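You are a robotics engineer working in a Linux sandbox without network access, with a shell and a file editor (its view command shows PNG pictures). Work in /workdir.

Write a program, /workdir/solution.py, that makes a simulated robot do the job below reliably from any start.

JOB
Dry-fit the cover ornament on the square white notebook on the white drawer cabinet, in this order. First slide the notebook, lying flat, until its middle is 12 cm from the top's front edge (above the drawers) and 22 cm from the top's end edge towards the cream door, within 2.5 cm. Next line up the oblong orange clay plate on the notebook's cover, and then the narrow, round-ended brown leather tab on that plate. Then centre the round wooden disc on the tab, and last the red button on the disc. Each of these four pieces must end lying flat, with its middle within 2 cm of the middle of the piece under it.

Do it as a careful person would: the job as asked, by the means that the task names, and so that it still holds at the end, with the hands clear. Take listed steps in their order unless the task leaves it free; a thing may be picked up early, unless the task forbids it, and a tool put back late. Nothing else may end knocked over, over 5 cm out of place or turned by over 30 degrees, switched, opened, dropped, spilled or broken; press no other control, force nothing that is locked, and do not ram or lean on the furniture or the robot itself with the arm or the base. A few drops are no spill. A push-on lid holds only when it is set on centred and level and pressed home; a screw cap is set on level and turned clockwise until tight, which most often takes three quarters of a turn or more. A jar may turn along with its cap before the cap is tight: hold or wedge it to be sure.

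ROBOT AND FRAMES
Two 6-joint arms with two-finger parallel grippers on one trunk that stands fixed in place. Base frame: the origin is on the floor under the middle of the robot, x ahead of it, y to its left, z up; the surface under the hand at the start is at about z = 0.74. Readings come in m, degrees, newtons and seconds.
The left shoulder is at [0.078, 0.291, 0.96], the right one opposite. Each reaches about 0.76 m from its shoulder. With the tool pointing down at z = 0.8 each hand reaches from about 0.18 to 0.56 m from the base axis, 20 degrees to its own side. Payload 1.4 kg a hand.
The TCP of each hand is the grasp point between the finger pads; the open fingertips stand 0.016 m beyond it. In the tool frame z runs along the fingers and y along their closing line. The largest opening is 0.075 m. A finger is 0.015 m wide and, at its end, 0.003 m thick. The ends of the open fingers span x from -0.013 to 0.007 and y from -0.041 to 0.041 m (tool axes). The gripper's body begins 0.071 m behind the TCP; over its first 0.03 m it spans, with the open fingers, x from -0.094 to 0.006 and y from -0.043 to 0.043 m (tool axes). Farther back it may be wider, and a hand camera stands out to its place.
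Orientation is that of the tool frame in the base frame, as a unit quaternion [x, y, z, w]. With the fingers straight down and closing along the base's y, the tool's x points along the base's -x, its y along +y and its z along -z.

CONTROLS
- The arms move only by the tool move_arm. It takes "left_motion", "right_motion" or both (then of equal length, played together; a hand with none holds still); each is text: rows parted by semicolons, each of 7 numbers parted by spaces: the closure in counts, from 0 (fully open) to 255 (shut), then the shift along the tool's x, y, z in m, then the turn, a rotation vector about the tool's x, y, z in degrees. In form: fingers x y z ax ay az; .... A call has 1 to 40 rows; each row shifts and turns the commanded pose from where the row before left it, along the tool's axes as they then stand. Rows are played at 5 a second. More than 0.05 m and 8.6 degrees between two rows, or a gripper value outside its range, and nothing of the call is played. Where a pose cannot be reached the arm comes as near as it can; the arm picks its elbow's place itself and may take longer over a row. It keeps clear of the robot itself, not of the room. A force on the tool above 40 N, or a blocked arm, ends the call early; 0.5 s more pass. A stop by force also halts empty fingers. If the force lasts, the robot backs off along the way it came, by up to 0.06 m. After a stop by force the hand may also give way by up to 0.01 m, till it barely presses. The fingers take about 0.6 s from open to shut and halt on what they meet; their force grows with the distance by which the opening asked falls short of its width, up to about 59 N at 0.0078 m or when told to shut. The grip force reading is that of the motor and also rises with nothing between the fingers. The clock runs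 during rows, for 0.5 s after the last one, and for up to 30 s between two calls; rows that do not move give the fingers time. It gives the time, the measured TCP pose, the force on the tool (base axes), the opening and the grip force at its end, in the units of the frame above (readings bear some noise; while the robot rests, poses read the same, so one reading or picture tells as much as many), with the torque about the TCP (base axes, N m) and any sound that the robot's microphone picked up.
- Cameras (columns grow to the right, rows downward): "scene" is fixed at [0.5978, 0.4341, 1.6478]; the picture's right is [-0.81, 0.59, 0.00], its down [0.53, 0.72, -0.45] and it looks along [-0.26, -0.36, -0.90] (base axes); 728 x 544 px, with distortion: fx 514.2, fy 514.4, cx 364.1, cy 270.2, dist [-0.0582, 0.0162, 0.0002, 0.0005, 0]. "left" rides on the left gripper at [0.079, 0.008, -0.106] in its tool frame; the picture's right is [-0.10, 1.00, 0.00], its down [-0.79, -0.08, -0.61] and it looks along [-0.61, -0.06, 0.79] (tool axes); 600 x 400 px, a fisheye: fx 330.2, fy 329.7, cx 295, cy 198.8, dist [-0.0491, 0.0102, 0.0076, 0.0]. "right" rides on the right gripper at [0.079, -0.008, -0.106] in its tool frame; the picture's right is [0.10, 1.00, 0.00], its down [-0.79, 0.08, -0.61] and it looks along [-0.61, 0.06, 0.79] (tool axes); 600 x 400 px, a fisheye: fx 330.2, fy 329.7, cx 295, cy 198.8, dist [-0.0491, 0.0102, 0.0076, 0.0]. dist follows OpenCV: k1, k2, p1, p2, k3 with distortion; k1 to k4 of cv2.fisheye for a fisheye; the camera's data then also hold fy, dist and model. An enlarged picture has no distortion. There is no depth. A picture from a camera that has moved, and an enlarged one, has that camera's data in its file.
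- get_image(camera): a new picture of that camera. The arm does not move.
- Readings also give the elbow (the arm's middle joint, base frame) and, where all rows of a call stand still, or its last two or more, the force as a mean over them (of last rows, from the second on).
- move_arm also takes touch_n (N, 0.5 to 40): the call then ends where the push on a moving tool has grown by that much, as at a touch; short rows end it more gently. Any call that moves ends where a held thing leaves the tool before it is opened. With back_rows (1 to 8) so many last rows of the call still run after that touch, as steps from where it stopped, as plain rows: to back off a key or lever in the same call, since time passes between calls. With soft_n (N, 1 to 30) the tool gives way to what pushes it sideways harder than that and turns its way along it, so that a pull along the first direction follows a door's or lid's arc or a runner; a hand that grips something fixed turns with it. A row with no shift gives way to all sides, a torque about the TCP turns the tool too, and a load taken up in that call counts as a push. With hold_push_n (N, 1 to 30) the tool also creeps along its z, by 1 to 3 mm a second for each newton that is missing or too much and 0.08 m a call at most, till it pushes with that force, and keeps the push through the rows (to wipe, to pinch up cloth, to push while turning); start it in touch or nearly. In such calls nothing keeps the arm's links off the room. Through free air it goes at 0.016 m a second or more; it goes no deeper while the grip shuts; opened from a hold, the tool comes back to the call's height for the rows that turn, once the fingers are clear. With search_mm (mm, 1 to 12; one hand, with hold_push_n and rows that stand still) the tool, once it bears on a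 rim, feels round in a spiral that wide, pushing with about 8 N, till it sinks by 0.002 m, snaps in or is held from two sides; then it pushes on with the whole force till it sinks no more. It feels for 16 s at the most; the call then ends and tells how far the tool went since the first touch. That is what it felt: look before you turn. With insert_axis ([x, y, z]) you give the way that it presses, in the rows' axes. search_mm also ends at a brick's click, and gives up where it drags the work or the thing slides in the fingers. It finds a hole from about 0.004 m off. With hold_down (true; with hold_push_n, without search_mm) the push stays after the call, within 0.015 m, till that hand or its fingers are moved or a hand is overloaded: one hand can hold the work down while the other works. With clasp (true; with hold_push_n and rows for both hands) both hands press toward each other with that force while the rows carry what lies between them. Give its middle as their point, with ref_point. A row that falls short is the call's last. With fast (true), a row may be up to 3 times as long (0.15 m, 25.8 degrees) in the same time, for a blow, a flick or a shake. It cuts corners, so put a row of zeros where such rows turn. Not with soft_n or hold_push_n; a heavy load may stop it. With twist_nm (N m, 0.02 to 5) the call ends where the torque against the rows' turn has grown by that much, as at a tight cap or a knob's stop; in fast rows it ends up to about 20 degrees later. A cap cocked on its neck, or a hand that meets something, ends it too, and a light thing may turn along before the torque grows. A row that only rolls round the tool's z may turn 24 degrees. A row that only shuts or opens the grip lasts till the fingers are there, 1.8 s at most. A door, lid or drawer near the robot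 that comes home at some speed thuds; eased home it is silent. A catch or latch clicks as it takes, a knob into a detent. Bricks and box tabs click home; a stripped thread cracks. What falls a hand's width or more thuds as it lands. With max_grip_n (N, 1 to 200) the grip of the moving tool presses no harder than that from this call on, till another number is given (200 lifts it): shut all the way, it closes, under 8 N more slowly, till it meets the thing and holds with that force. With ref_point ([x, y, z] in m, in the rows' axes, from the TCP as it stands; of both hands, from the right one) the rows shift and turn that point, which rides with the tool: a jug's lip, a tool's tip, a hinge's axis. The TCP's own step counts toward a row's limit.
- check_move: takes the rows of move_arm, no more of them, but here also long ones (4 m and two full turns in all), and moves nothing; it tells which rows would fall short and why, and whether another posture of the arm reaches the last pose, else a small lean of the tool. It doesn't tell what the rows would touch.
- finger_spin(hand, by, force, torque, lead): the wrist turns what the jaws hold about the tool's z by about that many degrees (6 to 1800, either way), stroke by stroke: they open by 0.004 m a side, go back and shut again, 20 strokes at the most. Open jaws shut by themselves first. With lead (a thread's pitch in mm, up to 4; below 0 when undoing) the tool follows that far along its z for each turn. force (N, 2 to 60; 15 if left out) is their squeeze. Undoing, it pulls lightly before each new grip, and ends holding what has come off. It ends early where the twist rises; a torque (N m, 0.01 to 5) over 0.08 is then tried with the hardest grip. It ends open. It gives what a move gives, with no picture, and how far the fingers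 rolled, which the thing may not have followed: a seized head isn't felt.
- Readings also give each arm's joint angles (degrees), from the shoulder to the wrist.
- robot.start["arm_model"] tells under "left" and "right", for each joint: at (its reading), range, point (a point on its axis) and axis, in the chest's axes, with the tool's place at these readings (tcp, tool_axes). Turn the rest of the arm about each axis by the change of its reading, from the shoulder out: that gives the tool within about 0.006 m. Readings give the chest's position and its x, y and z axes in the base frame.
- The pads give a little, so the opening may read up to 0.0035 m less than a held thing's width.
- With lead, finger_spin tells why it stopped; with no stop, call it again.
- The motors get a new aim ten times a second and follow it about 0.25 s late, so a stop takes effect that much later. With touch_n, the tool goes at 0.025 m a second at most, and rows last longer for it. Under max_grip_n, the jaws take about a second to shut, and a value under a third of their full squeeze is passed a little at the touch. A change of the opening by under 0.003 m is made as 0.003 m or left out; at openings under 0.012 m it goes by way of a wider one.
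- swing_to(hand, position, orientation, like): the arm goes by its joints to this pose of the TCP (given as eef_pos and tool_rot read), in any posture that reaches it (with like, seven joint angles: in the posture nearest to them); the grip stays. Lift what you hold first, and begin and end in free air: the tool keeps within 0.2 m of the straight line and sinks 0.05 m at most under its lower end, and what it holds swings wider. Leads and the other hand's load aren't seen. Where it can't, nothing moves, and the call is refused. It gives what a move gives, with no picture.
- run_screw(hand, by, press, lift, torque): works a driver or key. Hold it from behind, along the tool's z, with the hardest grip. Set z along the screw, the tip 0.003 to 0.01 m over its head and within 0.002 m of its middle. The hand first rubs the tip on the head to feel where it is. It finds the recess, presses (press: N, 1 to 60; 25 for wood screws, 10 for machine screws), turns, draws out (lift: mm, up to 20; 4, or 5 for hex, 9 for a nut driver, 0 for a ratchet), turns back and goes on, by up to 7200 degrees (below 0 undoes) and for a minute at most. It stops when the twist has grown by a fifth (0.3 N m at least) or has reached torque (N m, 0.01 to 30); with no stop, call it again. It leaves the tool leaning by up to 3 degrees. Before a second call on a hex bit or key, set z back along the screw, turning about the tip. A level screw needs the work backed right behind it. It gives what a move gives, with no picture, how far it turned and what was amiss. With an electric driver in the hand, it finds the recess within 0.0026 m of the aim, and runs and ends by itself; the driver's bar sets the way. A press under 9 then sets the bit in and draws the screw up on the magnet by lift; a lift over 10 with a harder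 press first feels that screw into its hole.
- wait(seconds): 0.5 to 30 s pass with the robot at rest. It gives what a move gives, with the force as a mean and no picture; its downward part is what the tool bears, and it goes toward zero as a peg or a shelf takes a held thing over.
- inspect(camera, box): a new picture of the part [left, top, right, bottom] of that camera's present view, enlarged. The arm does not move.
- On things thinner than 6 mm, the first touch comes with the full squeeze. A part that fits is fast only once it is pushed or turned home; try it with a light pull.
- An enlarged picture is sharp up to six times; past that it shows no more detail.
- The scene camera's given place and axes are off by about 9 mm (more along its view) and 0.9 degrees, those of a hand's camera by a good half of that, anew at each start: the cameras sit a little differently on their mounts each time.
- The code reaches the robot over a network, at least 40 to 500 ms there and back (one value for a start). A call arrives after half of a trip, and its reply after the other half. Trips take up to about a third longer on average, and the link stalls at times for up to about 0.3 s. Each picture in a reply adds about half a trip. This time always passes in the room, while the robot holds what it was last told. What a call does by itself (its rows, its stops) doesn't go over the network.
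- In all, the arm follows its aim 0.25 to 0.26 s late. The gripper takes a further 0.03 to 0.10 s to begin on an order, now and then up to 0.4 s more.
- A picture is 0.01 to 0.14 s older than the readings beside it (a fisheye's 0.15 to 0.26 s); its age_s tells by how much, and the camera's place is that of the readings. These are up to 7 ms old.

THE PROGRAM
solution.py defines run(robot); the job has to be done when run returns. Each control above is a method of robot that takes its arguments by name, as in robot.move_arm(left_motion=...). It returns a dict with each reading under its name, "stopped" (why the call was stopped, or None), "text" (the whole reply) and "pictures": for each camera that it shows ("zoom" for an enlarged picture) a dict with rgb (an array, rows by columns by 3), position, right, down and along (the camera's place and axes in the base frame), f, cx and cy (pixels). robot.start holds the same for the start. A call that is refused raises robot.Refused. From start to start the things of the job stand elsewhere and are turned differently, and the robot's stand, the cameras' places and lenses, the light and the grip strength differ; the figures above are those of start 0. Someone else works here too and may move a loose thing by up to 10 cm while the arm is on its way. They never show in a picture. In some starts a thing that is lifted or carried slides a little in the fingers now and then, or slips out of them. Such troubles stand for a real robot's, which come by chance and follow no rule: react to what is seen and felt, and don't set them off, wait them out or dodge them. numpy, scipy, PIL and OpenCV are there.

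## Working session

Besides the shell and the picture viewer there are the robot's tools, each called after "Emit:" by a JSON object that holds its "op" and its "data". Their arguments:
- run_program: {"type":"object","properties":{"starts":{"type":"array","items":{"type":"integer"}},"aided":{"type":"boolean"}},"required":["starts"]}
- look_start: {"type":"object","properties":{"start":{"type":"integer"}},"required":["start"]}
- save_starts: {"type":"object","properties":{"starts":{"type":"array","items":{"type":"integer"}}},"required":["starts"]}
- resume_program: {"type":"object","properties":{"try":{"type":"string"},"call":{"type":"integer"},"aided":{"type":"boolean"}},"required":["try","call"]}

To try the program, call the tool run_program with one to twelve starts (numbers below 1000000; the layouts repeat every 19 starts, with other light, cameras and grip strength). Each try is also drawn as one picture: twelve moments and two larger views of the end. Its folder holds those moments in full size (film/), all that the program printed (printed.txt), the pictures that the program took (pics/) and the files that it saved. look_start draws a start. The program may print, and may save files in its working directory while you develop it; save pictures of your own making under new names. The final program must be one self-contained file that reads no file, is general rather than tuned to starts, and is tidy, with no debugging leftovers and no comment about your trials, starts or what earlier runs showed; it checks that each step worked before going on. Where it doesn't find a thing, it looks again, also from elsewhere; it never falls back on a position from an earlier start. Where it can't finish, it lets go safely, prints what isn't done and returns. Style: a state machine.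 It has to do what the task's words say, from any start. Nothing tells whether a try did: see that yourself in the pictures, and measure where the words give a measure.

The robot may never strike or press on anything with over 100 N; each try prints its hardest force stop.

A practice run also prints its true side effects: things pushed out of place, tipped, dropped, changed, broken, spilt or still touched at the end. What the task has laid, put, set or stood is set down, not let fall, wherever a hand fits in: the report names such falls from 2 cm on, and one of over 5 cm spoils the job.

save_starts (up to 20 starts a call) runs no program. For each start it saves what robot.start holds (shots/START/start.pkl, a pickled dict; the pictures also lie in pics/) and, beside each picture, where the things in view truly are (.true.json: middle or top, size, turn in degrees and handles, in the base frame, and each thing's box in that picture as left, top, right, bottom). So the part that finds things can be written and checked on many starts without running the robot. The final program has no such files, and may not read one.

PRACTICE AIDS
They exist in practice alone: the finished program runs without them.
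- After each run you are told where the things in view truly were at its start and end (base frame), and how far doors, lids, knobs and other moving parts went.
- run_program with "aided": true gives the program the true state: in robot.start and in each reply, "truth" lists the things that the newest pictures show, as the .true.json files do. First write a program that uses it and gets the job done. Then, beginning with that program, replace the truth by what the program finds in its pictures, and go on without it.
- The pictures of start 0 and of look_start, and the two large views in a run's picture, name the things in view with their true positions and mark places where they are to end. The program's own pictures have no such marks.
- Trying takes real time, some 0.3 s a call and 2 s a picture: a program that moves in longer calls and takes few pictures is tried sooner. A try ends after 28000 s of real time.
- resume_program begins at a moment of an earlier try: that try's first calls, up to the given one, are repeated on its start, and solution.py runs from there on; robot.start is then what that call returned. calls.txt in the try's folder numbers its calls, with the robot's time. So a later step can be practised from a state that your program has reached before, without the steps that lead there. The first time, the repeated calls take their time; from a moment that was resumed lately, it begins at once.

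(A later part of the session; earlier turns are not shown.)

```bash
cd /workdir/dev; cat p3_arm.py
```

```text
# ---------------------------------------------------------------------------------------------
# Moving
# ---------------------------------------------------------------------------------------------
JOINTS = [0, 1, 3, 4, 5, 6]  # the third joint reading is fixed on these arms
LEAST_ELBOW = np.radians(38)
TRAVEL_Z = 0.88
PARKING = {"left": (0.26, 0.44, 0.93), "right": (0.28, -0.32, 0.93)}
GRIP_N = 18
FLEX = 0.005  # how far dragging fingertips lag behind their reading


class Arm:
    """One arm. `tip` and `axes` are where its fingertips truly are, as far as the world knows;
    `aim` is the pose of the TCP that its motors were last told, which they trail."""

    def __init__(self, robot, world, side):
        self.robot, self.world, self.side = robot, world, side
        model, chest = robot.start["arm_model"][side], np.array(robot.start["chest axes"])
        origin = np.array(robot.start["chest position"])
        self.home = np.radians(model["at"])[JOINTS]
        self.limits = (np.radians(model["range"])[JOINTS] + [0.03, -0.03]).T
        self.hinges = np.array(model["point"])[JOINTS] @ chest + origin
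        self.spindles = np.array(model["axis"])[JOINTS] @ chest
        self.spindles /= np.linalg.norm(self.spindles, axis=1, keepdims=True)
        self.home_pose = (model["tcp"] @ chest + origin,
                          rot(rotvec((model["tool_axes"] @ chest).T)))
        self.read(robot.start)
        self.aim = self.position, self.rotation
        self.closure = 0
        self.joints_at_picture = self.joints
        self.finger_rays = {-1: [], 1: []}  # from the camera to each finger's point, in tool axes
        self.mount = None  # how far the camera sits from its given place, in tool axes
        self.view(robot.start["pictures"][side])

    def read(self, reply):
        self.position = np.array(reply[f"{self.side}_eef_pos"])
        self.rotation = Rotation.from_quat(reply[f"{self.side}_tool_rot"]).as_matrix()
        self.joints = np.radians(reply[f"{self.side}_joint angles"])[JOINTS]
        self.gap = reply[f"{self.side}_finger_gap"]

    @property
    def axes(self):
        return rot(self.world[self.side][3:]) @ self.rotation

    @property
    def tip(self):
        return self.position + self.world[self.side][:3] + self.axes @ TIP

    @property
    def yaw(self):
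        return np.arctan2(-self.axes[0, 1], self.axes[1, 1])

    @property
    def lowest(self):
        """The height of the fingers' points."""
        return self.tip[2] + (APEX[0] - TIP[0]) * self.axes[2, 0]

    def as_read(self, tip, axes):
        """What the TCP reads when the fingertips truly have this pose."""
        offset = self.world[self.side]
        return tip - axes @ TIP - offset[:3], rot(-offset[3:]) @ axes

    def bearing(self, place):
        """The yaw that points from the shoulder to a place."""
        return np.arctan2(*(place[:2] - self.hinges[0, :2])[::-1])

    def forward(self, joints):
        """The TCP's position and axes at these joint angles, and how each joint moves them."""
        axes, shift, hinges, spindles = np.eye(3), np.zeros(3), [], []
        for hinge, spindle, angle in zip(self.hinges, self.spindles, joints - self.home):
            hinges.append(axes @ hinge + shift)
            spindles.append(axes @ spindle)
            axes = axes @ rot(spindle * angle)
            shift = hinges[-1] - axes @ hinge
        position = axes @ self.home_pose[0] + shift
        slope = np.hstack([np.cross(spindles, position - hinges), 0.3 * np.array(spindles)]).T
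        return position, axes @ self.home_pose[1], slope

    def inverse(self, position, axes, joints):
        """The joint angles that come nearest to a pose of the TCP, and whether they reach it."""
        for _ in range(30):
            at, at_axes, slope = self.forward(joints)
            error = np.append(position - at, 0.3 * rotvec(axes @ at_axes.T))
            if np.linalg.norm(error) < 0.0002:
                return joints, True
            step = np.linalg.solve(slope.T @ slope + 2e-4 * np.eye(6), slope.T @ error)
            joints = np.clip(joints + step * min(1, 0.4 / np.abs(step).max()), *self.limits)
        return joints, False

    def reaches(self, tip, axes):
        """Whether the arm can work at this pose, with its elbow bent."""
        joints, reached = self.inverse(tip - axes @ TIP, axes, self.home)
        return reached and joints[2] > LEAST_ELBOW

    def send(self, position, axes, step=0.03, still=1, **options):
        """Leads the aim to a pose, through poses that the arm can take. False if it was stopped."""
        start, start_axes = self.aim
        twist = rotvec(axes @ start_axes.T)
        count = max(np.linalg.norm(position - start) / step, np.linalg.norm(twist) / 0.1)
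        path, joints = [self.aim], self.joints
        for share in np.linspace(0, 1, min(int(count), 32) + 2)[1:]:
            pose = start + share * (position - start), rot(share * twist) @ start_axes
            joints, reached = self.inverse(*pose, joints)
            path.append(pose if reached else self.forward(joints)[:2])
        rows = [[*(a.T @ (q - p)), *np.degrees(rotvec(a.T @ b))]
                for (p, a), (q, b) in zip(path, path[1:])] + [[0.0] * 6] * still
        motion = "; ".join(f"{self.closure} " + " ".join(f"{v:.5f}" for v in row) for row in rows)
        reply = self.robot.move_arm(**{f"{self.side}_motion": motion}, **options)
        self.read(reply)
        self.aim = path[-1]
        if reply["stopped"]:
            self.aim = min(path, key=lambda pose: np.linalg.norm(pose[0] - self.position))
        return not reply["stopped"]

    def nudge(self, shift, twist=(0.0, 0.0, 0.0), **options):
        """Shifts the aim of the fingertips, and turns it about them."""
        position, axes = self.aim
        turned = rot(twist) @ axes
        return self.send(position + shift + (axes - turned) @ TIP, turned, **options)

    def go(self, tip, axes, **options):
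        """A move through free air."""
        arrived = self.send(*self.as_read(tip, axes), **options)
        if np.linalg.norm(self.aim[0] - self.position) > 0.03:
            self.aim = self.position, self.rotation
        return arrived

    def travel(self, tip, axes):
        """Goes to a pose over the things on the cabinet: up, across and down."""
        if np.linalg.norm(tip[:2] - self.tip[:2]) > 0.05:
            if self.tip[2] < TRAVEL_Z - 0.02:
                self.go(np.append(self.tip[:2], TRAVEL_Z), self.axes, still=0)
            if tip[2] < TRAVEL_Z - 0.02:
                self.go(np.append(tip[:2], TRAVEL_Z), axes, still=0)
        self.go(tip, axes)

    def park(self):
        if np.linalg.norm(self.tip - PARKING[self.side]) > 0.04:
            self.travel(np.array(PARKING[self.side]), hand_axes(0.0, 0.0))

    def settle(self, tip, axes):
        """Works off the joints' sag and friction near a pose."""
        for _ in range(5):
            shift, twist = tip - self.tip, rotvec(axes @ self.axes.T)
            if (np.linalg.norm(shift[:2]) < 0.0015 and -0.006 < shift[2] < 0.003
                    and np.linalg.norm(twist) < 0.015):
                return
            if not self.nudge(shift * [0.9, 0.9, 0.7], 0.7 * twist, step=0.015):
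                return

    def lower(self, place, surface):
        """Goes down over a place till the hand stops sinking; returns its height over `surface`."""
        heights, sank = [self.lowest - surface], False
        while heights[-1] > -0.012 and len(heights) < 30:
            above, aside = heights[-1], place - self.tip[:2]
            steer = 0.6 if above > 0.005 and np.linalg.norm(aside) > 0.001 else 0.0
            moved = self.nudge([*(steer * aside), -np.clip(above / 2.5, 0.003, 0.008)])
            heights.append(self.lowest - surface)
            sank = sank or heights[0] - heights[-1] > 0.003
            steps = 2 if heights[-1] < 0.004 else 4
            stalled = len(heights) > steps and heights[-1 - steps] - heights[-1] < 0.0015
            if not moved or (stalled and sank) or self.position[2] - self.aim[0][2] > 0.028:
                break
        return heights[-1]

    def bear(self, depth):
        """Aims this far below the hand, so that it rests on what it touches with a matching push."""
        self.nudge((self.position[2] - depth - self.aim[0][2]) * UP, step=0.01)

    def strain(self):
        """How far the aim of the fingertips lies from them, sideways."""
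        return (self.aim[0] - self.position + (self.aim[1] - self.rotation) @ TIP)[:2]

    def drag(self, shift):
        """Draws the pressing fingertips along, then lets the arm's sideways strain out."""
        frame = turn(self.bearing(self.tip))
        give = frame @ np.diag([3.0, 1.0]) @ frame.T  # the arm gives most along its reach
        way = shift / np.linalg.norm(shift)
        goal = self.tip[:2] + shift + FLEX * way
        for _ in range(16):
            rest = goal - self.tip[:2]
            if rest @ way < 0.003 or np.linalg.norm(self.strain()) > 0.09:
                break
            pull = max(np.linalg.norm(np.linalg.solve(give, self.strain())), 0.01)
            step = np.clip(np.linalg.norm(rest), 0.008, 0.03)
            ahead = (pull * give + step * np.eye(2)) @ rest / np.linalg.norm(rest)
            if not self.nudge([*(ahead - self.strain()), 0.0], step=0.012):
                break
        self.nudge([*-self.strain(), 0.0], step=0.02)

    def ease(self):
        """Takes the hand just off what it rests on, so that opening fingers drag nothing along."""
        self.bear(-0.002)
        resting = self.lowest
        for _ in range(7):
            self.nudge(0.002 * UP)
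            if self.lowest > resting + 0.0009:
                break

    def rise(self, height):
        self.nudge((height + 0.005 - self.lowest + self.position[2] - self.aim[0][2]) * UP,
                   step=0.012)

    def set_gap(self, gap):
        """Opens the fingers that far; with 0 they close on what lies between them."""
        closure = int(255 * np.clip(1 - gap / MAX_GAP, 0, 1))
        if closure != self.closure:
            self.closure = closure
            self.send(*self.aim, still=4 if gap else 6, max_grip_n=GRIP_N)

    def view(self, picture=None):
        """A picture of the hand's camera. The arm's error drifts with every change of posture."""
        picture = picture or self.robot.get_image(camera=self.side)["pictures"][self.side]
        change = np.degrees(np.linalg.norm(self.joints - self.joints_at_picture))
        self.joints_at_picture = self.joints
        self.world.loosen(self.side, [min(0.0007 + 0.00005 * change, 0.004)] * 3
                          + [np.radians(min(0.25 + 0.025 * change, 2.0))] * 3)
        view = View(picture, self.side, self.position)
        if self.mount is None:
            self.world.loosen(self.side, [0.005] * 3 + [0.0] * 3)
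        if self.gap > MAX_GAP - 0.001:
            self.measure_mount(view)
        if self.mount is not None:
            view.centre += self.rotation @ self.mount
        return view

    def measure_mount(self, view):
        """Finds how the camera sits from where it sees the points of the two open fingers."""
        normal, pull = np.zeros((3, 3)), np.zeros(3)
        for sign, rays in self.finger_rays.items():
            apex = (APEX + [0.0, MAX_GAP / 2, 0.0]) * [1, sign, 1]
            pixel = view.finger_point(view.project(self.position + self.rotation @ apex, np.zeros(6)))
            if pixel is not None:
                rays.append(self.rotation.T @ view.fisheye_ray(pixel))
            if rays:
                ray = np.median(rays, axis=0)
                across = np.eye(3) - np.outer(ray, ray) / (ray @ ray)
                normal += across
                pull += across @ (apex - self.rotation.T @ (view.centre - self.position))
        if all(self.finger_rays.values()):
            self.mount = np.linalg.solve(normal, pull)
```

```bash
cd /workdir/dev; cat p4_job.py
```

```text
# ---------------------------------------------------------------------------------------------
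# The job
# ---------------------------------------------------------------------------------------------
# Where to look from: the hand, its fingertips' place, and its yaw and tilt in degrees.
VIEWPOINTS = (
    ("right", (0.36, -0.19, 0.92), 0, 0),
    ("left", (0.45, 0.04, 0.91), 50, 5),
    ("left", (0.42, 0.14, 0.91), -50, 0),
    ("left", (0.34, 0.10, 0.92), 0, 0),
    ("right", (0.42, -0.04, 0.90), 20, 10),
    ("scene", None, 0, 0),
    ("right", (0.30, -0.10, 0.91), 0, 0),
    ("right", (0.44, -0.14, 0.90), 0, 10),
    ("left", (0.43, 0.00, 0.90), -20, 10),
    ("right", (0.40, -0.18, 0.92), 60, 0),
    ("left", (0.46, 0.20, 0.91), 0, 10),
    ("left", (0.30, 0.22, 0.91), 20, 0),
    ("left", (0.44, 0.12, 0.90), 80, 0),
)
MOST_TRIES, MOST_SURVEYS, MOST_INSPECTIONS = 9, 6, 45
GOOD_ENOUGH = 0.018  # a step that has been done is taken up again only beyond this
HOVER = 0.014
FINGER_ROOM = 0.007  # between an open finger and the piece, where nothing is in the way
PRESS_DEPTH = 0.026

# How to get at a thing: the hand's tilt, its yaw at the thing and at the goal, its opening, and
# the place of the fingertips from the thing's middle.
Plan = namedtuple("Plan", "arm tilt yaw end_yaw gap offset")


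class State(Enum):
    SURVEY = auto()
    CHOOSE = auto()
    INSPECT = auto()
    SLIDE = auto()
    APPROACH = auto()
    GRASP = auto()
    CARRY = auto()
    PLACE = auto()
    CHECK = auto()
    FINISH = auto()
    GIVE_UP = auto()
    END = auto()


class Job:
    """Each state is the method of its name, which returns the next state."""

    def __init__(self, robot):
        self.robot, self.world = robot, World()
        self.arms = {side: Arm(robot, self.world, side) for side in SIDES}
        self.arm = self.arms["right"]
        self.done, self.tries = set(), Counter()
        self.subject = None  # the thing that is being moved
        self.spot = None  # where it goes, if that isn't its place in the stack
        self.plan = None
        self.inspected = None  # the subject and the arm, if that arm has just had a close look
        self.origin = None  # where the piece in the hand was taken from
        self.hold = None  # that piece's underside in tool axes, and its yaw from the hand's

    def run(self):
        state = State.SURVEY
        while state is not State.END:
            try:
                state = getattr(self, state.name.lower())()
            except self.robot.Refused as refusal:
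                print(f"Refused: {refusal}")
                state = State.END if state is State.GIVE_UP else State.GIVE_UP

    # ----- States -----
    def survey(self):
        """Looks from one viewpoint after another till every thing has been found."""
        self.tries["survey"] += 1
        if self.tries["survey"] > MOST_SURVEYS:
            return State.GIVE_UP
        for side, tip, yaw, tilt in VIEWPOINTS:
            arm = self.arms.get(side)
            if arm and (self.unsure() or arm.mount is None):
                self.use(arm).set_gap(MAX_GAP)
                arm.travel(np.array(tip), hand_axes(*np.radians([yaw, tilt])))
                self.world.observe(arm.view(), self.unsure())
            elif self.unsure():
                self.arm.park()
                picture = self.robot.get_image(camera=side)["pictures"][side]
                self.world.observe(View(picture, side), self.unsure())
        return State.CHOOSE

    def choose(self):
        """Takes up the first step that doesn't hold. Nothing is touched without a close look."""
        inspected, self.inspected = self.inspected, None
        if any(name not in self.world.known for name in SHAPES):
            return State.SURVEY
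        step = next((name for name in STACK if not self.holds(name)), None)
        self.done = set(STACK[:STACK.index(step)] if step else STACK)
        if step is None:
            return State.FINISH
        action = self.prepare(step)
        if action is State.GIVE_UP or self.tries[step] >= MOST_TRIES:
            return State.GIVE_UP
        if inspected != (self.subject, self.plan.arm):
            return State.INSPECT
        self.tries[step] += 1
        return action

    def inspect(self):
        """Brings the planned hand over the subject and looks at it."""
        self.tries["inspect"] += 1
        if self.tries["inspect"] > MOST_INSPECTIONS:
            return State.GIVE_UP
        self.use(self.plan.arm)
        if self.overlook(self.plan.yaw, []):
            self.inspected = self.subject, self.arm
        return State.CHOOSE

    def slide(self):
        """Presses the fingertips on the subject and draws it along the top."""
        name, plan, world = self.subject, self.plan, self.world
        self.arm.set_gap(plan.gap)
        place, surface = world[name][:2] + plan.offset, world.upper_face(name)
        axes = hand_axes(plan.yaw, plan.tilt)
        self.arm.go(np.append(place, surface + 2 * HOVER), axes)
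        self.arm.settle(np.append(place, surface + HOVER), axes)
        if abs(self.arm.lower(place, surface)) < 0.01:
            shift = self.spot - world[name][:2]
            self.arm.bear(PRESS_DEPTH)
            self.arm.drag(shift)
            for moved in (name, *world.riders(name)):
                world.put(moved, world[moved] + [*shift, 0.0, 0.0], sigma=0.015)
        self.arm.rise(surface + 0.04)
        return State.CHECK

    def approach(self):
        """Brings the open fingers just over the piece, which must still lie where it was seen."""
        name, world = self.subject, self.world
        self.arm.set_gap(self.plan.gap)
        self.arm.go(*self.grasp_pose(2 * HOVER))
        for _ in range(3):
            before = world[name]
            self.arm.settle(*self.grasp_pose(HOVER))
            seen = name in world.observe(self.arm.view(), [name])
            if not seen or self.has_moved(before):
                self.arm.rise(world.upper_face(name) + 0.06)
                return State.CHOOSE if seen else State.CHECK
            if np.linalg.norm((self.grasp_pose(HOVER)[0] - self.arm.tip)[:2]) < 0.002:
                break
        return State.GRASP

    def grasp(self):
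        """Sets the fingertips down beside the piece, closes them and checks their opening."""
        name, arm = self.subject, self.arm
        self.origin = self.world[name]
        if arm.lower(self.grasp_pose(0.0)[0][:2], self.origin[2]) < 0.012:
            arm.set_gap(0.0)
            if abs(arm.gap + 0.001 - SHAPES[name].width) < 0.004:
                point = arm.axes.T @ np.append(self.origin[:2] - arm.tip[:2], arm.lowest - arm.tip[2])
                self.hold = point * [1, 0, 1], 0.0
                self.world.forget(name)
                return State.CARRY
            self.release(self.plan.gap)
        arm.rise(self.origin[2] + 0.05)
        return State.CHECK

    def carry(self):
        """Takes the piece low over the cabinet to just above its target, and lines it up there."""
        arm, world = self.arm, self.world
        under = STACK[STACK.index(self.subject) - 1] if self.spot is None else None
        height = max(world.upper_face("notebook") + 0.018, self.origin[2] + HOVER,
                     self.target()[2] + 0.006)
        arm.rise(height)
        seen = set()
        for pose in self.carrying_poses(height, lambda: under in seen or under is None):
            if not self.holding():
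                return self.lost_hold()
            arm.go(*pose, step=0.02)
            seen |= self.look_holding(under)
        for _ in range(4):
            if not self.holding():
                return self.lost_hold()
            if under and not (under in seen and all(map(self.holds, self.done))):
                return self.put_back(None if under in seen else under)
            arm.settle(*self.place_pose(HOVER))
            self.look_holding(under)
            if np.linalg.norm((self.place_pose(HOVER)[0] - arm.tip)[:2]) < 0.003:
                break
        return State.PLACE

    def place(self):
        """Lowers the piece till it bears, lets go and rises."""
        if not self.holding():
            return self.lost_hold()
        surface = self.target()[2]
        self.arm.lower(self.place_pose(0.0)[0][:2], surface)
        for name in self.done & set(PIECES):
            self.world.loosen(name, [0.002, 0.002, 0.0, 0.03])
        pose = self.carried_pose()
        self.world.put(self.subject, [*pose[:2], surface, pose[3]], sigma=0.006)
        self.release(self.arm.gap + 0.012)
        self.arm.rise(surface + 0.05)
        return State.CHECK

    def check(self):
        """Looks at what has just been handled, and at the rest of the stack."""
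        if self.subject != "notebook":
            self.overlook(self.arm.yaw, self.done)
        elif self.subject not in self.measure_notebook([self.subject]):
            self.world.forget(self.subject)
        return State.CHOOSE

    def finish(self):
        """Checks the whole job once more and takes the hands away."""
        seen = self.measure_notebook(STACK)
        if "button" not in seen:
            self.world.forget("button")
        if not all(map(self.holds, STACK)):
            return State.CHOOSE
        self.arm.park()
        print("Done: the notebook is in its place, with plate, tab, disc and button stacked on it.")
        return State.END

    def give_up(self):
        """Sets down what the hand holds, takes the hands away and says what isn't done."""
        lost = [name for name in SHAPES if name not in self.world.known]
        undone = [name for name in STACK if not self.holds(name)]
        print(f"Not done: {', '.join(undone)} not in place."
              + (f" Not found: {', '.join(lost)}." if lost else ""))
        if self.hold is not None:
            place = self.arm.tip[:2]
            self.arm.lower(place, self.world.resting_height(self.subject, place))
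            self.release(self.arm.gap + 0.009)
        self.arm.park()
        return State.END

    # ----- Goals -----
    def goal(self, name):
        """The pose in which a thing is to end; its yaw counts up to its symmetry."""
        world = self.world
        if name == "notebook":
            corner = world["corner"]
            place = corner[:2] + turn(corner[3]) @ [FROM_FRONT_EDGE, -FROM_END_EDGE]
            return np.array([*place, TOP_Z, world[name][3]])
        under = STACK[STACK.index(name) - 1]
        return world[under] + [0.0, 0.0, SHAPES[under].height, 0.0]

    def target(self):
        """The pose to which the subject is going."""
        if self.spot is None:
            return self.goal(self.subject)
        return np.array([*self.spot, self.world.resting_height(self.subject, self.spot),
                         self.world[self.subject][3]])

    def yaw_period(self, name):
        """The turns that leave a piece lined up with the thing under it; 0 for any."""
        return {"plate": np.pi / 2, "tab": np.pi}.get(name, 0.0)

    def holds(self, name):
        """Whether a step's result is there. The demand eases with each try, inside the job's own."""
        before = STACK[STACK.index(name) - 1] if name in PIECES else "corner"
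        if name not in self.world.known or before not in self.world.known:
            return False
        error, period = self.world[name] - self.goal(name), self.yaw_period(name)
        limit = GOOD_ENOUGH if name in self.done else min(0.007 + 0.002 * self.tries[name], 0.016)
        return (np.linalg.norm(error[:2]) < limit
                and (not period or abs(wrap(error[3], period)) < 15 * limit))

    def unsure(self):
        """The things still to be found. White on white has to be seen twice."""
        return [name for name in SHAPES
                if self.world.known.get(name, 0) < (1 if name in PIECES else 2)]

    # ----- Plans -----
    def prepare(self, step):
        """Sets subject, spot and plan for a step, or for clearing its way; returns the next move."""
        way = self.route() if step == "notebook" else self.goal(step)[None, :2]
        blocker = self.blocker(step, way)
        self.subject, self.spot, self.plan = blocker or step, None, None
        if blocker:
            self.spot = self.free_spot(blocker, step, way)
        elif step == "notebook":
            self.spot = way[len(way) // 2]
        if self.subject in PIECES:
            if not blocker or self.spot is not None:
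                self.plan = self.best_plan(self.grasps())
            if self.plan:
                return State.APPROACH
            if self.world[self.subject][2] < TOP_Z + 0.005:
                self.spot = self.free_spot(self.subject, step, way, drawn=True)
        if self.spot is not None:
            self.plan = self.best_plan(self.presses())
        return State.SLIDE if self.plan else State.GIVE_UP

    def neighbours(self, name):
        """The things that a thing may run into: neither under it nor on it."""
        world = self.world
        return [other for other in STACK if other != name and other not in world.riders(name)
                and world.upper_face(other) > world[name][2] + 0.001]

    def route(self):
        """Points along the notebook's way, which bends at its middle point to pass the pieces."""
        pose, goal = self.world["notebook"], self.goal("notebook")[:2]
        bends = grid_round((pose[:2] + goal) / 2, np.abs(pose[:2] - goal) / 2 + 0.02, 0.015)
        bends = np.vstack([goal, bends.reshape(-1, 2)])[:, None]
        shares = np.linspace(0, 1, 7)[:, None]
        ways = np.hstack([pose[:2] + shares * (bends - pose[:2]),
                          bends + shares[1:] * (goal - bends)])
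        steps = np.linalg.norm(np.diff(ways, axis=1), axis=2)
        cost = steps.sum(axis=1) + 0.04 * (np.arange(len(ways)) > 0)
        for other in self.neighbours("notebook"):
            room = clearance("notebook", pose, ways[:, 1:], other, self.world[other])
            cost += (steps * np.square(np.maximum(0.025 - room, 0) / 0.012)).sum(axis=1)
        return ways[cost.argmin()]

    def blocker(self, step, way):
        """A later piece that lies in a step's way."""
        world = self.world
        for other in STACK[STACK.index(step) + 1:]:
            room = clearance(step, self.goal(step), way, other, world[other])
            if other not in world.riders(step) and room.min() < -0.004:
                return other
        return None

    def free_spot(self, name, step, way, drawn=False):
        """The nearest place on the top for a piece that is clear of the others and of a step's way.
        If it is to be drawn there, it also comes nearer to the robot and meets nothing."""
        world, pose = self.world, self.world[name]
        places = grid_round(pose[:2], (0.2, 0.2), 0.015).reshape(-1, 2)
        spread = np.array([world[other][:2] for other in STACK])
        free = ((world.inside_top(places) > 0.05) & (places[:, 0] < spread[:, 0].max())
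                & (places[:, 1] > spread[:, 1].min() - 0.01))
        distance = np.linalg.norm(places - pose[:2], axis=1)
        for other in set(STACK) - {name}:
            free &= clearance(name, pose, places, other, world[other]) > 0.025
            if drawn:
                lines = pose[:2] + np.linspace(0, 1, 6)[:, None, None] * (places - pose[:2])
                room = clearance(name, pose, lines, other, world[other])
                free &= room.min(axis=0) > np.minimum(room[0] - 0.002, 0.005)
        for place in way if step != name else ():
            free &= clearance(name, pose, places, step, np.append(place, world[step][2:])) > 0.025
        free &= distance > 0.025
        cost = distance + places[:, 0] * (0.9 if drawn else 0.3)
        return places[free][cost[free].argmin()] if free.any() else None

    def grasps(self):
        """Ways to pinch the subject, each as a penalty and a plan still without arm and tilt."""
        name, world = self.subject, self.world
        pose, goal, shape = world[name], self.target(), SHAPES[name]
        period = self.yaw_period(name)
        yaws = pose[3] + np.pi * np.arange(2) if period else np.radians(np.arange(-90, 91, 15))
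        end_yaws = (wrap(goal[3] + np.arange(0, 2 * np.pi, period), 2 * np.pi) if period else [None])
        for yaw in wrap(yaws, 2 * np.pi):
            sideways = heading(yaw + np.pi / 2)
            rooms = [self.finger_room(yaw, sign * sideways) for sign in (-1, 1)]
            if min(rooms) >= 0.0015:
                for end_yaw in end_yaws:
                    yield (4000 * (FINGER_ROOM - min(rooms)),
                           Plan(None, None, yaw, end_yaw, shape.width + sum(rooms),
                                sideways * (rooms[1] - rooms[0]) / 2))

    def finger_room(self, yaw, outward):
        """How far from the subject a finger can stand on this side, on the top and touching nothing."""
        name, world = self.subject, self.world
        pose = world[name]
        edge = pose[:2] + outward * SHAPES[name].width / 2
        for room in np.arange(FINGER_ROOM, 0.001, -0.001):
            finger = edge + outward * room + np.outer([-0.008, 0.0, 0.014], heading(yaw))
            heights = {other: world.upper_face(other) - pose[2] for other in self.neighbours(name)}
            if world.inside_top(finger[1]) > 0.002 and all(
                    distance_to(other, world[other], finger).min() > room + 0.003 + 0.2 * height
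                    for other, height in heights.items() if height > SHAPES[name].height / 3):
                return room
        return 0.0

    def presses(self):
        """Ways to set the fingertips on the subject, beside whatever lies on it."""
        name, world = self.subject, self.world
        pose = world[name]
        gap = MAX_GAP if name == "notebook" else SHAPES[name].width / 3
        for yaw in np.radians(np.arange(-90, 91, 10)):
            for back in np.array([0.0, 0.15, 0.3]) * SHAPES[name].width:
                offset = -back * heading(yaw)
                fingers = pose[:2] + offset + np.outer([-gap, gap], heading(yaw + np.pi / 2)) / 2
                if all(distance_to(other, world[other], fingers).min() > 0.005
                       for other in world.riders(name)):
                    yield 500 * back, Plan(None, None, yaw, yaw, gap, offset)

    def best_plan(self, options):
        """The option that an arm reaches at both ends with the least tilt and the straightest wrist."""
        pose, goal, candidates = self.world[self.subject], self.target(), []
        for penalty, plan in options:
            for arm in self.arms.values():
                end_yaw = arm.bearing(goal) if plan.end_yaw is None else plan.end_yaw
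                askew = abs(plan.yaw - arm.bearing(pose)) + abs(end_yaw - arm.bearing(goal))
                for tilt in range(0, 41, 5):
                    candidates.append((penalty + tilt + 6 * askew + 3 * (arm is not self.arm),
                                       plan._replace(arm=arm, tilt=np.radians(tilt), end_yaw=end_yaw)))
        for _, plan in sorted(candidates, key=lambda candidate: candidate[0]):
            if all(plan.arm.reaches(np.append(end[:2] + plan.offset, end[2] + 0.04),
                                    hand_axes(yaw, plan.tilt))
                   for end, yaw in ((pose, plan.yaw), (goal, plan.end_yaw))):
                return plan
        return None

    # ----- Looks -----
    def use(self, arm):
        """Makes this arm the working one, with the other out of its way."""
        for other in self.arms.values():
            if other is not arm:
                other.park()
        self.arm = arm
        return arm

    def overlook(self, yaw, others):
        """Looks at the subject from a hand's breadth above it; if that fails, it counts as lost."""
        name, world = self.subject, self.world
        self.arm.set_gap(MAX_GAP)
        for twist, distance in ((0.0, 0.09), (-0.45, 0.11)):
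            axes = hand_axes(yaw + twist, self.plan.tilt)
            spot = np.append(world[name][:2] - 0.03 * heading(yaw + twist), world.upper_face(name))
            self.arm.travel(spot - distance * axes[:, 2], axes)
            if name in world.observe(self.arm.view(), [name, *others]):
                return True
        if not world.riders(name):
            world.forget(name)
        return name in world.known

    def has_moved(self, before):
        change, symmetry = self.world[self.subject] - before, SHAPES[self.subject].symmetry_deg
        return (np.linalg.norm(change[:2]) > 0.015
                or (symmetry and abs(wrap(change[3], np.radians(symmetry))) > 0.15))

    def measure_notebook(self, wanted):
        """Looks at the notebook together with both edges of the top, from two sides."""
        arm, seen = self.use(self.arms["left"]), set()
        arm.set_gap(MAX_GAP)
        for inset, yaw in (((0.12, -0.24), 45), ((0.10, -0.11), -45)):
            corner = self.world["corner"]
            arm.travel(np.append(corner[:2] + turn(corner[3]) @ inset, 0.91),
                       hand_axes(corner[3] + np.radians(yaw), 0.0))
            seen |= self.world.observe(arm.view(), wanted)
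        return seen

    def look_holding(self, under):
        """Sees how the piece sits in the fingers, and what lies about."""
        name, arm, world = self.subject, self.arm, self.world
        if not self.holding():
            return set()
        view = arm.view()
        found = world.find_near(view, name, self.carried_pose(), held=True)
        if found is not None:
            self.hold = arm.axes.T @ (found.pose[:3] - arm.tip), found.pose[3] - arm.yaw
        view.hide(name, self.carried_pose(), world[arm.side])
        return world.observe(view, [under] if under in PIECES else [])

    # ----- Handling -----
    def grasp_pose(self, above):
        """The fingertips' pose over the subject, `above` its upper face."""
        pose, plan, period = self.world[self.subject], self.plan, self.yaw_period(self.subject)
        yaw = plan.yaw + (wrap(pose[3] - plan.yaw, np.pi) if period else 0.0)
        return (np.append(pose[:2] + plan.offset, self.world.upper_face(self.subject) + above),
                hand_axes(yaw, plan.tilt))

    def place_pose(self, above):
        """The fingertips' pose that has the held piece lined up `above` its target."""
        goal, plan, period = self.target(), self.plan, self.yaw_period(self.subject)
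        point, twist = self.hold
        yaw = plan.end_yaw + (wrap(goal[3] - twist - plan.end_yaw, period) if period else 0.0)
        axes = hand_axes(yaw, plan.tilt)
        return np.append(goal[:2] - (axes @ point)[:2], goal[2] + above), axes

    def carrying_poses(self, height, target_seen):
        """The way to the target: beside it, where the camera sees it past the fingers, then over it."""
        tip, axes = self.place_pose(HOVER)
        sideways = heading(self.plan.end_yaw + np.pi / 2)
        sideways *= np.sign(sideways @ (self.arm.tip - tip)[:2])
        if np.linalg.norm((self.arm.tip - tip)[:2]) > 0.08:
            yield np.append(tip[:2] + 0.07 * sideways + 0.01 * heading(self.plan.end_yaw),
                            height + 0.003), axes
        self.arm.rise(max(height, tip[2] + 0.003))
        yield self.place_pose(max(HOVER + 0.006, height - self.target()[2]))
        if not target_seen():
            yield self.place_pose(0.045)

    def carried_pose(self):
        point, twist = self.hold
        return np.append(self.arm.tip + self.arm.axes @ point, self.arm.yaw + twist)

    def holding(self):
        return self.arm.gap > SHAPES[self.subject].width / 2

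    def release(self, gap):
        self.hold = None
        self.arm.ease()
        self.arm.set_gap(gap)

    def lost_hold(self):
        """The piece has left the fingers: it is looked for under them."""
        pose = self.carried_pose()
        pose[2] = self.world.resting_height(self.subject, pose[:2])
        self.world.put(self.subject, pose, sigma=0.025)
        self.hold = None
        self.arm.rise(self.arm.lowest + 0.03)
        return State.CHECK

    def put_back(self, missing):
        """The stack isn't as it was: the piece goes back to where it came from."""
        self.world.forget(missing)
        self.spot, self.plan = self.origin[:2], self.plan._replace(end_yaw=self.plan.yaw)
        self.origin = self.carried_pose() - [0.0, 0.0, HOVER, 0.0]
        return State.CARRY


def run(robot):
    Job(robot).run()
```

```bash
cd /workdir/dev; cat devlog.py lk.py replay.py; cat build.sh; python lk.py 007_start1:33,35,37,38,41,43 cols=2
```

```text
# ======================= development wrapper =======================
import pickle as _pk, time as _tm, traceback as _tb
np.set_printoptions(precision=1, suppress=True, linewidth=220)
_NM={'notebook':'notebook','slab':'plate','tab':'tab','blank':'disc','button':'button'}
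_LOG=[]; _TXT=[]; _T={}
def _say(*a): _TXT.append(' '.join(str(x) for x in a))
def _truth(tr):
    for t in tr or []:
        n=t['name'].split()[-1]
        if n in _NM and 'centre' in t: _T[_NM[n]]=np.array([*t['centre'][:2],t['foot_top_z'][0],np.radians(t['yaw']),t.get('tilt',0)])
        if t['name']=='side cabinet top': _T['corner']=np.array([t['top'][0]-.2175,t['top'][1]+.38,.74,0,0])
class _Proxy:
    def __init__(s,r): s._r=r; s.start=r.start; s.Refused=r.Refused; s.n=0; s.job=None; _truth(r.start.get('truth'))
    def __getattr__(s,name):
        f=getattr(s._r,name)
        def g(**kw):
            r=f(**kw); s.n+=1; _truth(r.get('truth'))
            if name=='move_arm':
                h='left' if 'left_motion' in kw else 'right'; s.last=r
                if r['stopped']: _say('   STOPPED',r['stopped']); print('stopped:',r['stopped'][:80])
                if 'sound' in r['text'].lower() or 'thud' in r['text'].lower(): _say('   TEXT',r['text'][-200:])
            return r
        return g
_send=Arm.send
def _send2(s,*a,**k):
    r=_send(s,*a,**k)
    import sys
    fr=sys._getframe(1); nm=[]
    while fr and len(nm)<3 and fr.f_code.co_name not in('run','_st'): nm.append(fr.f_code.co_name); fr=fr.f_back
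    _say('     mv',s.robot.n,s.side[0],'<'.join(nm),'tip',s.tip*1000,'lag',(s.position-s.aim[0])*1000,np.degrees(rotvec(s.rotation@s.aim[1].T)),'gap %.1f'%(s.gap*1000),'F',s.robot.last[s.side+'_contact_force'])
    return r
Arm.send=_send2
_fuse=World.fuse
def _fuse2(s,view,sg):
    s._sg=sg; s._before=dict(s.known); return _fuse(s,view,sg)
World.fuse=_fuse2
_obs=World.observe
def _obs2(s,view,wanted=()):
    job=s._job
    e=dict(pic={k:(cv2.imencode('.png',v)[1] if k=='rgb' else v) for k,v in view.picture.items()},camera=view.camera,centre=view.centre.copy(),pivot=view.pivot.copy(),mean=s.mean.copy(),cov=s.cov.copy(),known=dict(s.known),wanted=list(wanted),truth=dict(_T),
           held=(job.subject,job.carried_pose()) if job.hold is not None else None,n=job.robot.n,state=job._state)
    t0=_tm.time(); r=_obs(s,view,wanted)
    e.update(seen={n:(f.pose,f.marks.pixels) for n,f in s._sg.items() if n in r},after=s.mean.copy(),known_after=dict(s.known)); _LOG.append(e)
    def d(n):
        x='%s%d%s'%(n[:3],len(s._sg[n].marks.index),'*' if s.known.get(n)==1 else '')
        v=(s[n]-_T[n][:4]) if n in _T else s[n]
        p=np.radians(SHAPES[n].symmetry_deg)
        return x+'[%.0f,%.0f%s]'%(v[0]*1000,v[1]*1000,',%.0fd'%np.degrees(wrap(v[3],p)) if p else '')
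    o=s[view.camera]
    _say('  LOOK',len(_LOG)-1,'call',job.robot.n,view.camera,'%.1fs'%(_tm.time()-t0),' '.join(d(n) for n in SHAPES if n in r),'| drop',[n for n in s._sg if n not in r],'missed',[n for n in wanted if n not in r],'off',o[:3]*1000,np.degrees(o[3:]),
         'hold %s %.0f'%(job.hold[0]*1000,np.degrees(job.hold[1])) if job.hold is not None else '')
    return r
World.observe=_obs2
def run(robot):
    p=_Proxy(robot); job=Job(p); job.world._job=job; seq=[]
    def wrapstate(name):
        f=getattr(job,name)
        def _st():
            job._state=name; pl=job.plan
            _say('STATE',name,job.subject,'spot',None if job.spot is None else job.spot*1000,'' if not pl else '%s tilt %.0f yaw %.0f->%.0f gap %.0f off %s'%(pl.arm.side,*np.degrees([pl.tilt,pl.yaw,pl.end_yaw]),pl.gap*1000,pl.offset*1000))
            if name not in('choose','check','carry','inspect','grasp'): seq.append(name[:3]+(':'+job.subject[:3] if name in('slide','approach') else ''))
            return f()
        setattr(job,name,_st)
    for st in State:
        if st is not State.END: wrapstate(st.name.lower())
    try: job.run()
    except Exception: print(_tb.format_exc()); _say(_tb.format_exc())
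    finally:
        print(' '.join(seq),'| calls',p.n,'looks',len(_LOG))
        for a in job.arms.values(): _say('mounts',a.side,[len(r) for r in a.finger_rays.values()],None if a.mount is None else a.mount*1000)
        _say('final',{n:(job.world[n][:2]*1000) for n in SHAPES},'truth',{n:v[:2]*1000 for n,v in _T.items()})
        open('dev.txt','w').write('\n'.join(_TXT)); _pk.dump(_LOG,open('looks.pkl','wb'))
import pickle,sys,time
exec(open('/workdir/dev/p1_base.py').read()+open('/workdir/dev/p2_vision.py').read())
sys.path.insert(0,'/workdir/dev')
from sheet import sheet
np.set_printoptions(precision=1,suppress=True,linewidth=200)
def load(run):
    import glob
    return pickle.load(open(glob.glob(f'/workdir/runs/{run}*/looks.pkl')[0],'rb'))
def mk(e):
    pic=dict(e['pic']); pic['rgb']=cv2.imdecode(pic['rgb'],1)
    v=View(pic,e['camera'],e['pivot']); v.centre=e['centre'].copy()
    w=World(); w.mean=e['mean'].copy(); w.cov=e['cov'].copy(); w.known=dict(e['known'])
    return v,w
def draw(e,v,seen,off=None,scale=1,crop=None):
    out=cv2.resize(v.picture['rgb'],None,fx=scale,fy=scale,interpolation=cv2.INTER_CUBIC)
    col={'notebook':(0,200,0),'plate':(0,255,255),'tab':(0,0,255),'disc':(0,255,0),'button':(255,255,0),'corner':(0,0,255)}
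    for n,px in seen.items():
        for u in px: cv2.circle(out,(int(((u[0]+.5)*scale-.5)*16),int(((u[1]+.5)*scale-.5)*16)),20,col[n],-1,cv2.LINE_AA,4)
    if crop is not None:
        c=np.clip(np.array(crop)*scale,[200,150],np.array(out.shape[1::-1])-[200,150]).astype(int); out=out[c[1]-150:c[1]+150,c[0]-200:c[0]+200]
    return out
if __name__=='__main__':
    ims=[];lb=[]
    opts=[a for a in sys.argv[1:] if '=' in a]; O=dict(a.split('=') for a in opts)
    for a in sys.argv[1:]:
        if '=' in a: continue
        run,idx=a.split(':'); L=load(run)
        for i in map(int,idx.split(',')):
            e=L[i]; v,w=mk(e); crop=None
            if 'crop' in O:
                p=e['after'][w.slot[O['crop']]]; crop=v.project(p[:3],e['after'][w.slot[v.camera]])
            ims.append(draw(e,v,{} if 'raw' in O else {n:s[1] for n,s in e['seen'].items()},scale=float(O.get('z',1)),crop=crop)); lb.append(f"{run} {i} {e['state']}")
    sheet(ims,lb,cols=int(O.get('cols',3 if 'crop' not in O else 4)),scale=float(O.get('s',.85 if 'crop' not in O else 1)))
from lk import *
_f=World.fuse
def f2(s,v,sg): s._sg=sg; return _f(s,v,sg)
World.fuse=f2
def replay(e,verbose=True,label=''):
    v,w=mk(e); h=''
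    if e['held']:
        n,p=e['held']; f=w.find_near(v,n,p,held=True); h=f'held {n} '+(f'{len(f.marks.index)} {(f.pose-p)[:3]*1000}' if f else 'MISS')
        v.hide(n,p,w[v.camera])
    r=w.observe(v,e['wanted'])
    def d(n):
        x='%s%d%s'%(n[:3],len(w._sg[n].marks.index),'*' if w.known.get(n)==1 else '')
        u=w[n]-e['truth'][n][:4] if n in e['truth'] else w[n]
        return x+'[%.0f,%.0f]'%(u[0]*1000,u[1]*1000)
    if verbose: print(label,e['state'][:4],v.camera[0],' '.join(d(n) for n in SHAPES if n in r),'| drop',[n[:3] for n in w._sg if n not in r],'miss',[n[:3] for n in e['wanted'] if n not in r],h)
    return v,w,r
if __name__=='__main__':
    ims=[];lb=[]
    for a in sys.argv[1:]:
        run,idx=a.split(':'); L=load(run)
        for i in (map(int,idx.split(',')) if idx else range(len(L))):
            v,w,r=replay(L[i],label=i); ims.append(draw(L[i],v,{n:w._sg[n].marks.pixels for n in r})); lb.append(f'{run} {i}')
    sheet(ims[:12],lb,cols=3,scale=.85)
#!/bin/bash
cd /workdir/dev
cat p1_base.py p2_vision.py p3_arm.py p4_job.py > /workdir/dev/final.py
if [ "$1" = dev ]; then cat final.py devlog.py > /workdir/solution.py; else cp final.py /workdir/solution.py; fi
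python3 -m py_compile /workdir/solution.py && wc -l final.py && awk 'length>100{print "long line " FNR}' final.py
```

View /tmp/m0.png

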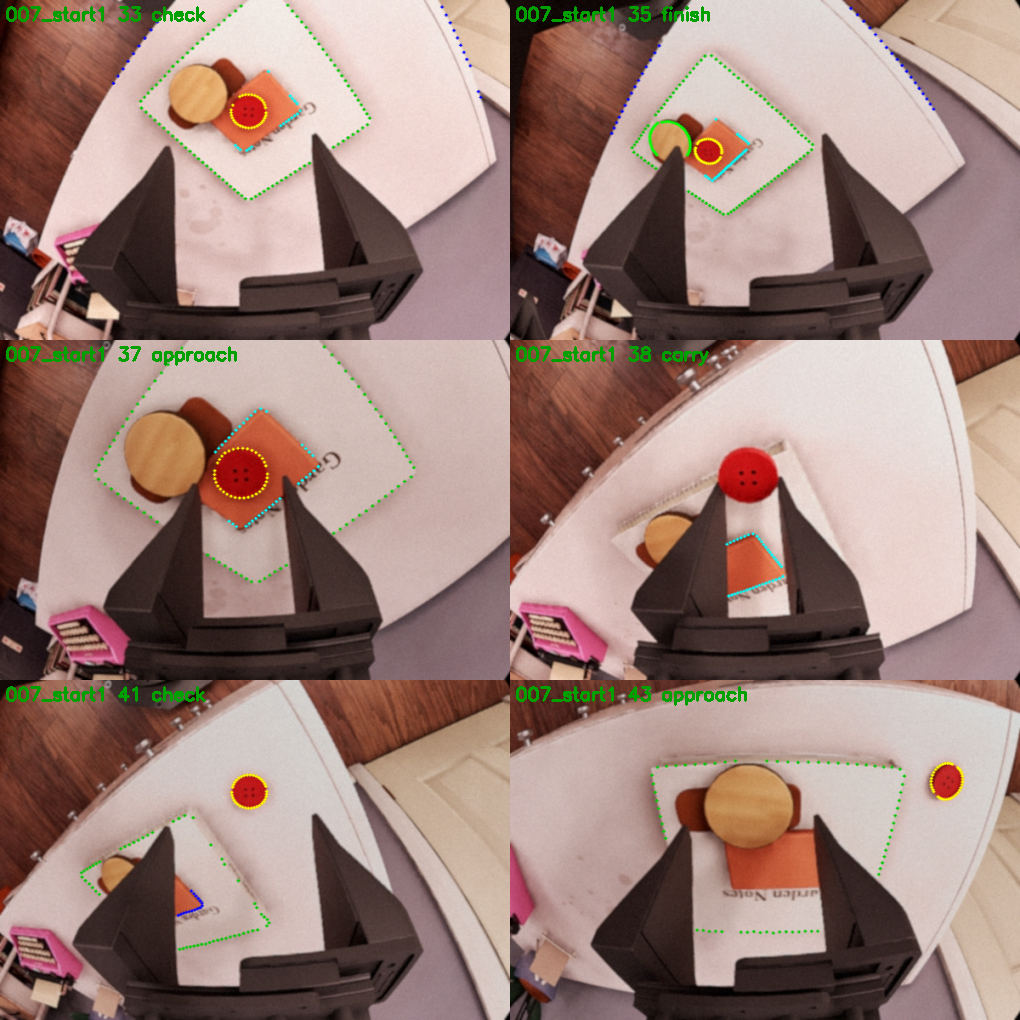

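```bash
cd /workdir; awk '/LOOK 35 /,/LOOK 39 /' runs/007_start1/dev.txt | cut -c1-200; ls runs/007_start1 runs/007_start1/film
```

```text
  LOOK 35 call 229 left 0.9s not94[-1,1,0d] pla31[-2,-0,-0d] dis44[-2,1] but36[-2,2] cor33[1,1,0d] | drop [] missed ['tab'] off [-3.2 -4.5 -1.3] [ 0.3 -2.6  2.4] 
STATE choose button spot None left tilt 0 yaw -30->-39 gap 44 off [0. 0.]
STATE inspect button spot [365.3 147.5] left tilt 0 yaw -45->-27 gap 44 off [0. 0.]
     mv 230 l go<travel<overlook tip [387.7  36.6 868.7] lag [-1.5  2.8  4.1] [ 0.2 -0.2 -0.1] gap 74.9 F [-8.8, 7.2, -1.3]
  LOOK 36 call 231 left 0.3s not94[-2,1,0d] pla40[-2,-0,-0d] but36[-2,1] cor20[1,1,0d] | drop [] missed [] off [-2.7 -3.2 -0.9] [ 0.1 -2.6  2.7] 
STATE choose button spot [365.3 147.5] left tilt 0 yaw -45->-27 gap 44 off [0. 0.]
STATE approach button spot [365.4 147.2] left tilt 0 yaw -45->-27 gap 44 off [0. 0.]
     mv 232 l set_gap<approach tip [389.9  35.5 868.6] lag [0.2 0.6 3.6] [-0.1 -0.2  0. ] gap 43.7 F [-5.5, 4.4, -2.0]
     mv 233 l go<approach tip [412.2  14.7 807.4] lag [1.8 2.5 4.9] [-0.   0.   0.2] gap 43.7 F [-1.5, 3.0, 0.2]
     mv 234 l nudge<settle<approach tip [411.6  10.6 796.1] lag [2.6 0.7 6.8] [-0.5 -0.5 -0.1] gap 43.7 F [-1.6, 1.8, 1.2]
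     mv 235 l nudge<settle<approach tip [409.   12.5 787.4] lag [1.2 1.  3.3] [-0.1  0.  -0.2] gap 43.7 F [-4.0, 3.6, -1.1]
  LOOK 37 call 236 left 0.3s not74[-2,1,0d] pla38[-2,-0,-0d] but36[-2,1] | drop [] missed [] off [-2.  -2.2 -1.3] [ 0.2 -2.5  2.9] 
STATE grasp button spot [365.4 147.2] left tilt 0 yaw -45->-27 gap 44 off [0. 0.]
     mv 237 l nudge<lower<grasp tip [411.6  11.7 784. ] lag [2.7 0.  7.3] [-0.3 -0.4 -0.2] gap 43.7 F [0.4, -0.1, 0.7]
     mv 238 l nudge<lower<grasp tip [411.   12.2 778.1] lag [2.8 0.2 7.2] [-0.3 -0.4 -0.2] gap 43.7 F [-0.7, 1.7, 2.3]
     mv 239 l nudge<lower<grasp tip [409.7  11.2 775.1] lag [ 1.6 -0.7  7.7] [-0.6 -0.  -0.1] gap 43.7 F [-3.3, 3.2, -0.4]
     mv 240 l nudge<lower<grasp tip [410.2  10.9 769.4] lag [ 1.8 -1.6  5. ] [-0.5 -0.1 -0.1] gap 43.7 F [1.1, -0.3, 1.9]
     mv 241 l nudge<lower<grasp tip [410.5  11.4 768.4] lag [ 2.  -1.1  7. ] [-0.5 -0.2 -0.1] gap 43.7 F [4.3, -3.0, 3.5]
     mv 242 l nudge<lower<grasp tip [410.2  11.1 768.1] lag [ 1.7 -1.4  9.7] [-0.5 -0.2 -0.1] gap 43.7 F [4.8, -4.4, 4.7]
     mv 243 l set_gap<grasp tip [411.   11.9 768. ] lag [ 2.4 -0.7  9.6] [-0.3 -0.5 -0.1] gap 28.1 F [3.1, -1.6, 3.4]
STATE carry button spot [365.4 147.2] left tilt 0 yaw -45->-27 gap 44 off [0. 0.]
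     mv 244 l nudge<rise<carry tip [405.7  16.6 779.8] lag [-2.5  3.7 -8.8] [ 0.9  0.8 -0. ] gap 28.1 F [1.9, -1.1, -1.9]
     mv 245 l go<carry tip [342.9  79.  784. ] lag [-0.6 -1.  -2.6] [ 0.5  0.8 -0.4] gap 28.1 F [4.8, -3.1, -1.4]
  LOOK 38 call 246 left 0.2s pla39[6,-2,-1d] | drop ['disc'] missed [] off [-0.3 -2.1  1.6] [ 0.6 -4.4  2.1] hold [ 6.5 -0.4  1.4] 0
     mv 247 l nudge<rise<carrying_poses tip [345.3  79.  786.7] lag [-0.4 -1.2 -2. ] [ 0.5  0.7 -0.5] gap 28.1 F [3.4, -2.7, -0.7]
     mv 248 l go<carry tip [372.8 144.6 781.6] lag [ 1.4 -0.3 -2. ] [0.6 0.2 0.1] gap 28.1 F [0.2, -1.1, 0.2]
  LOOK 39 call 249 left 0.2s  | drop [] missed [] off [-0.3 -2.1  1.6] [ 0.6 -4.4  2.1] hold [ 6.5 -0.5  1.9] 0
runs/007_start1:
calls.txt
dev.txt
film
film.png
looks.pkl
pics
printed.txt
solution.py

runs/007_start1/film:
00_0s.png
01_28s.png
02_54s.png
03_85s.png
04_109s.png
05_139s.png
06_177s.png
07_219s.png
08_273s.png
09_358s.png
10_445s.png
11_537s.png
```

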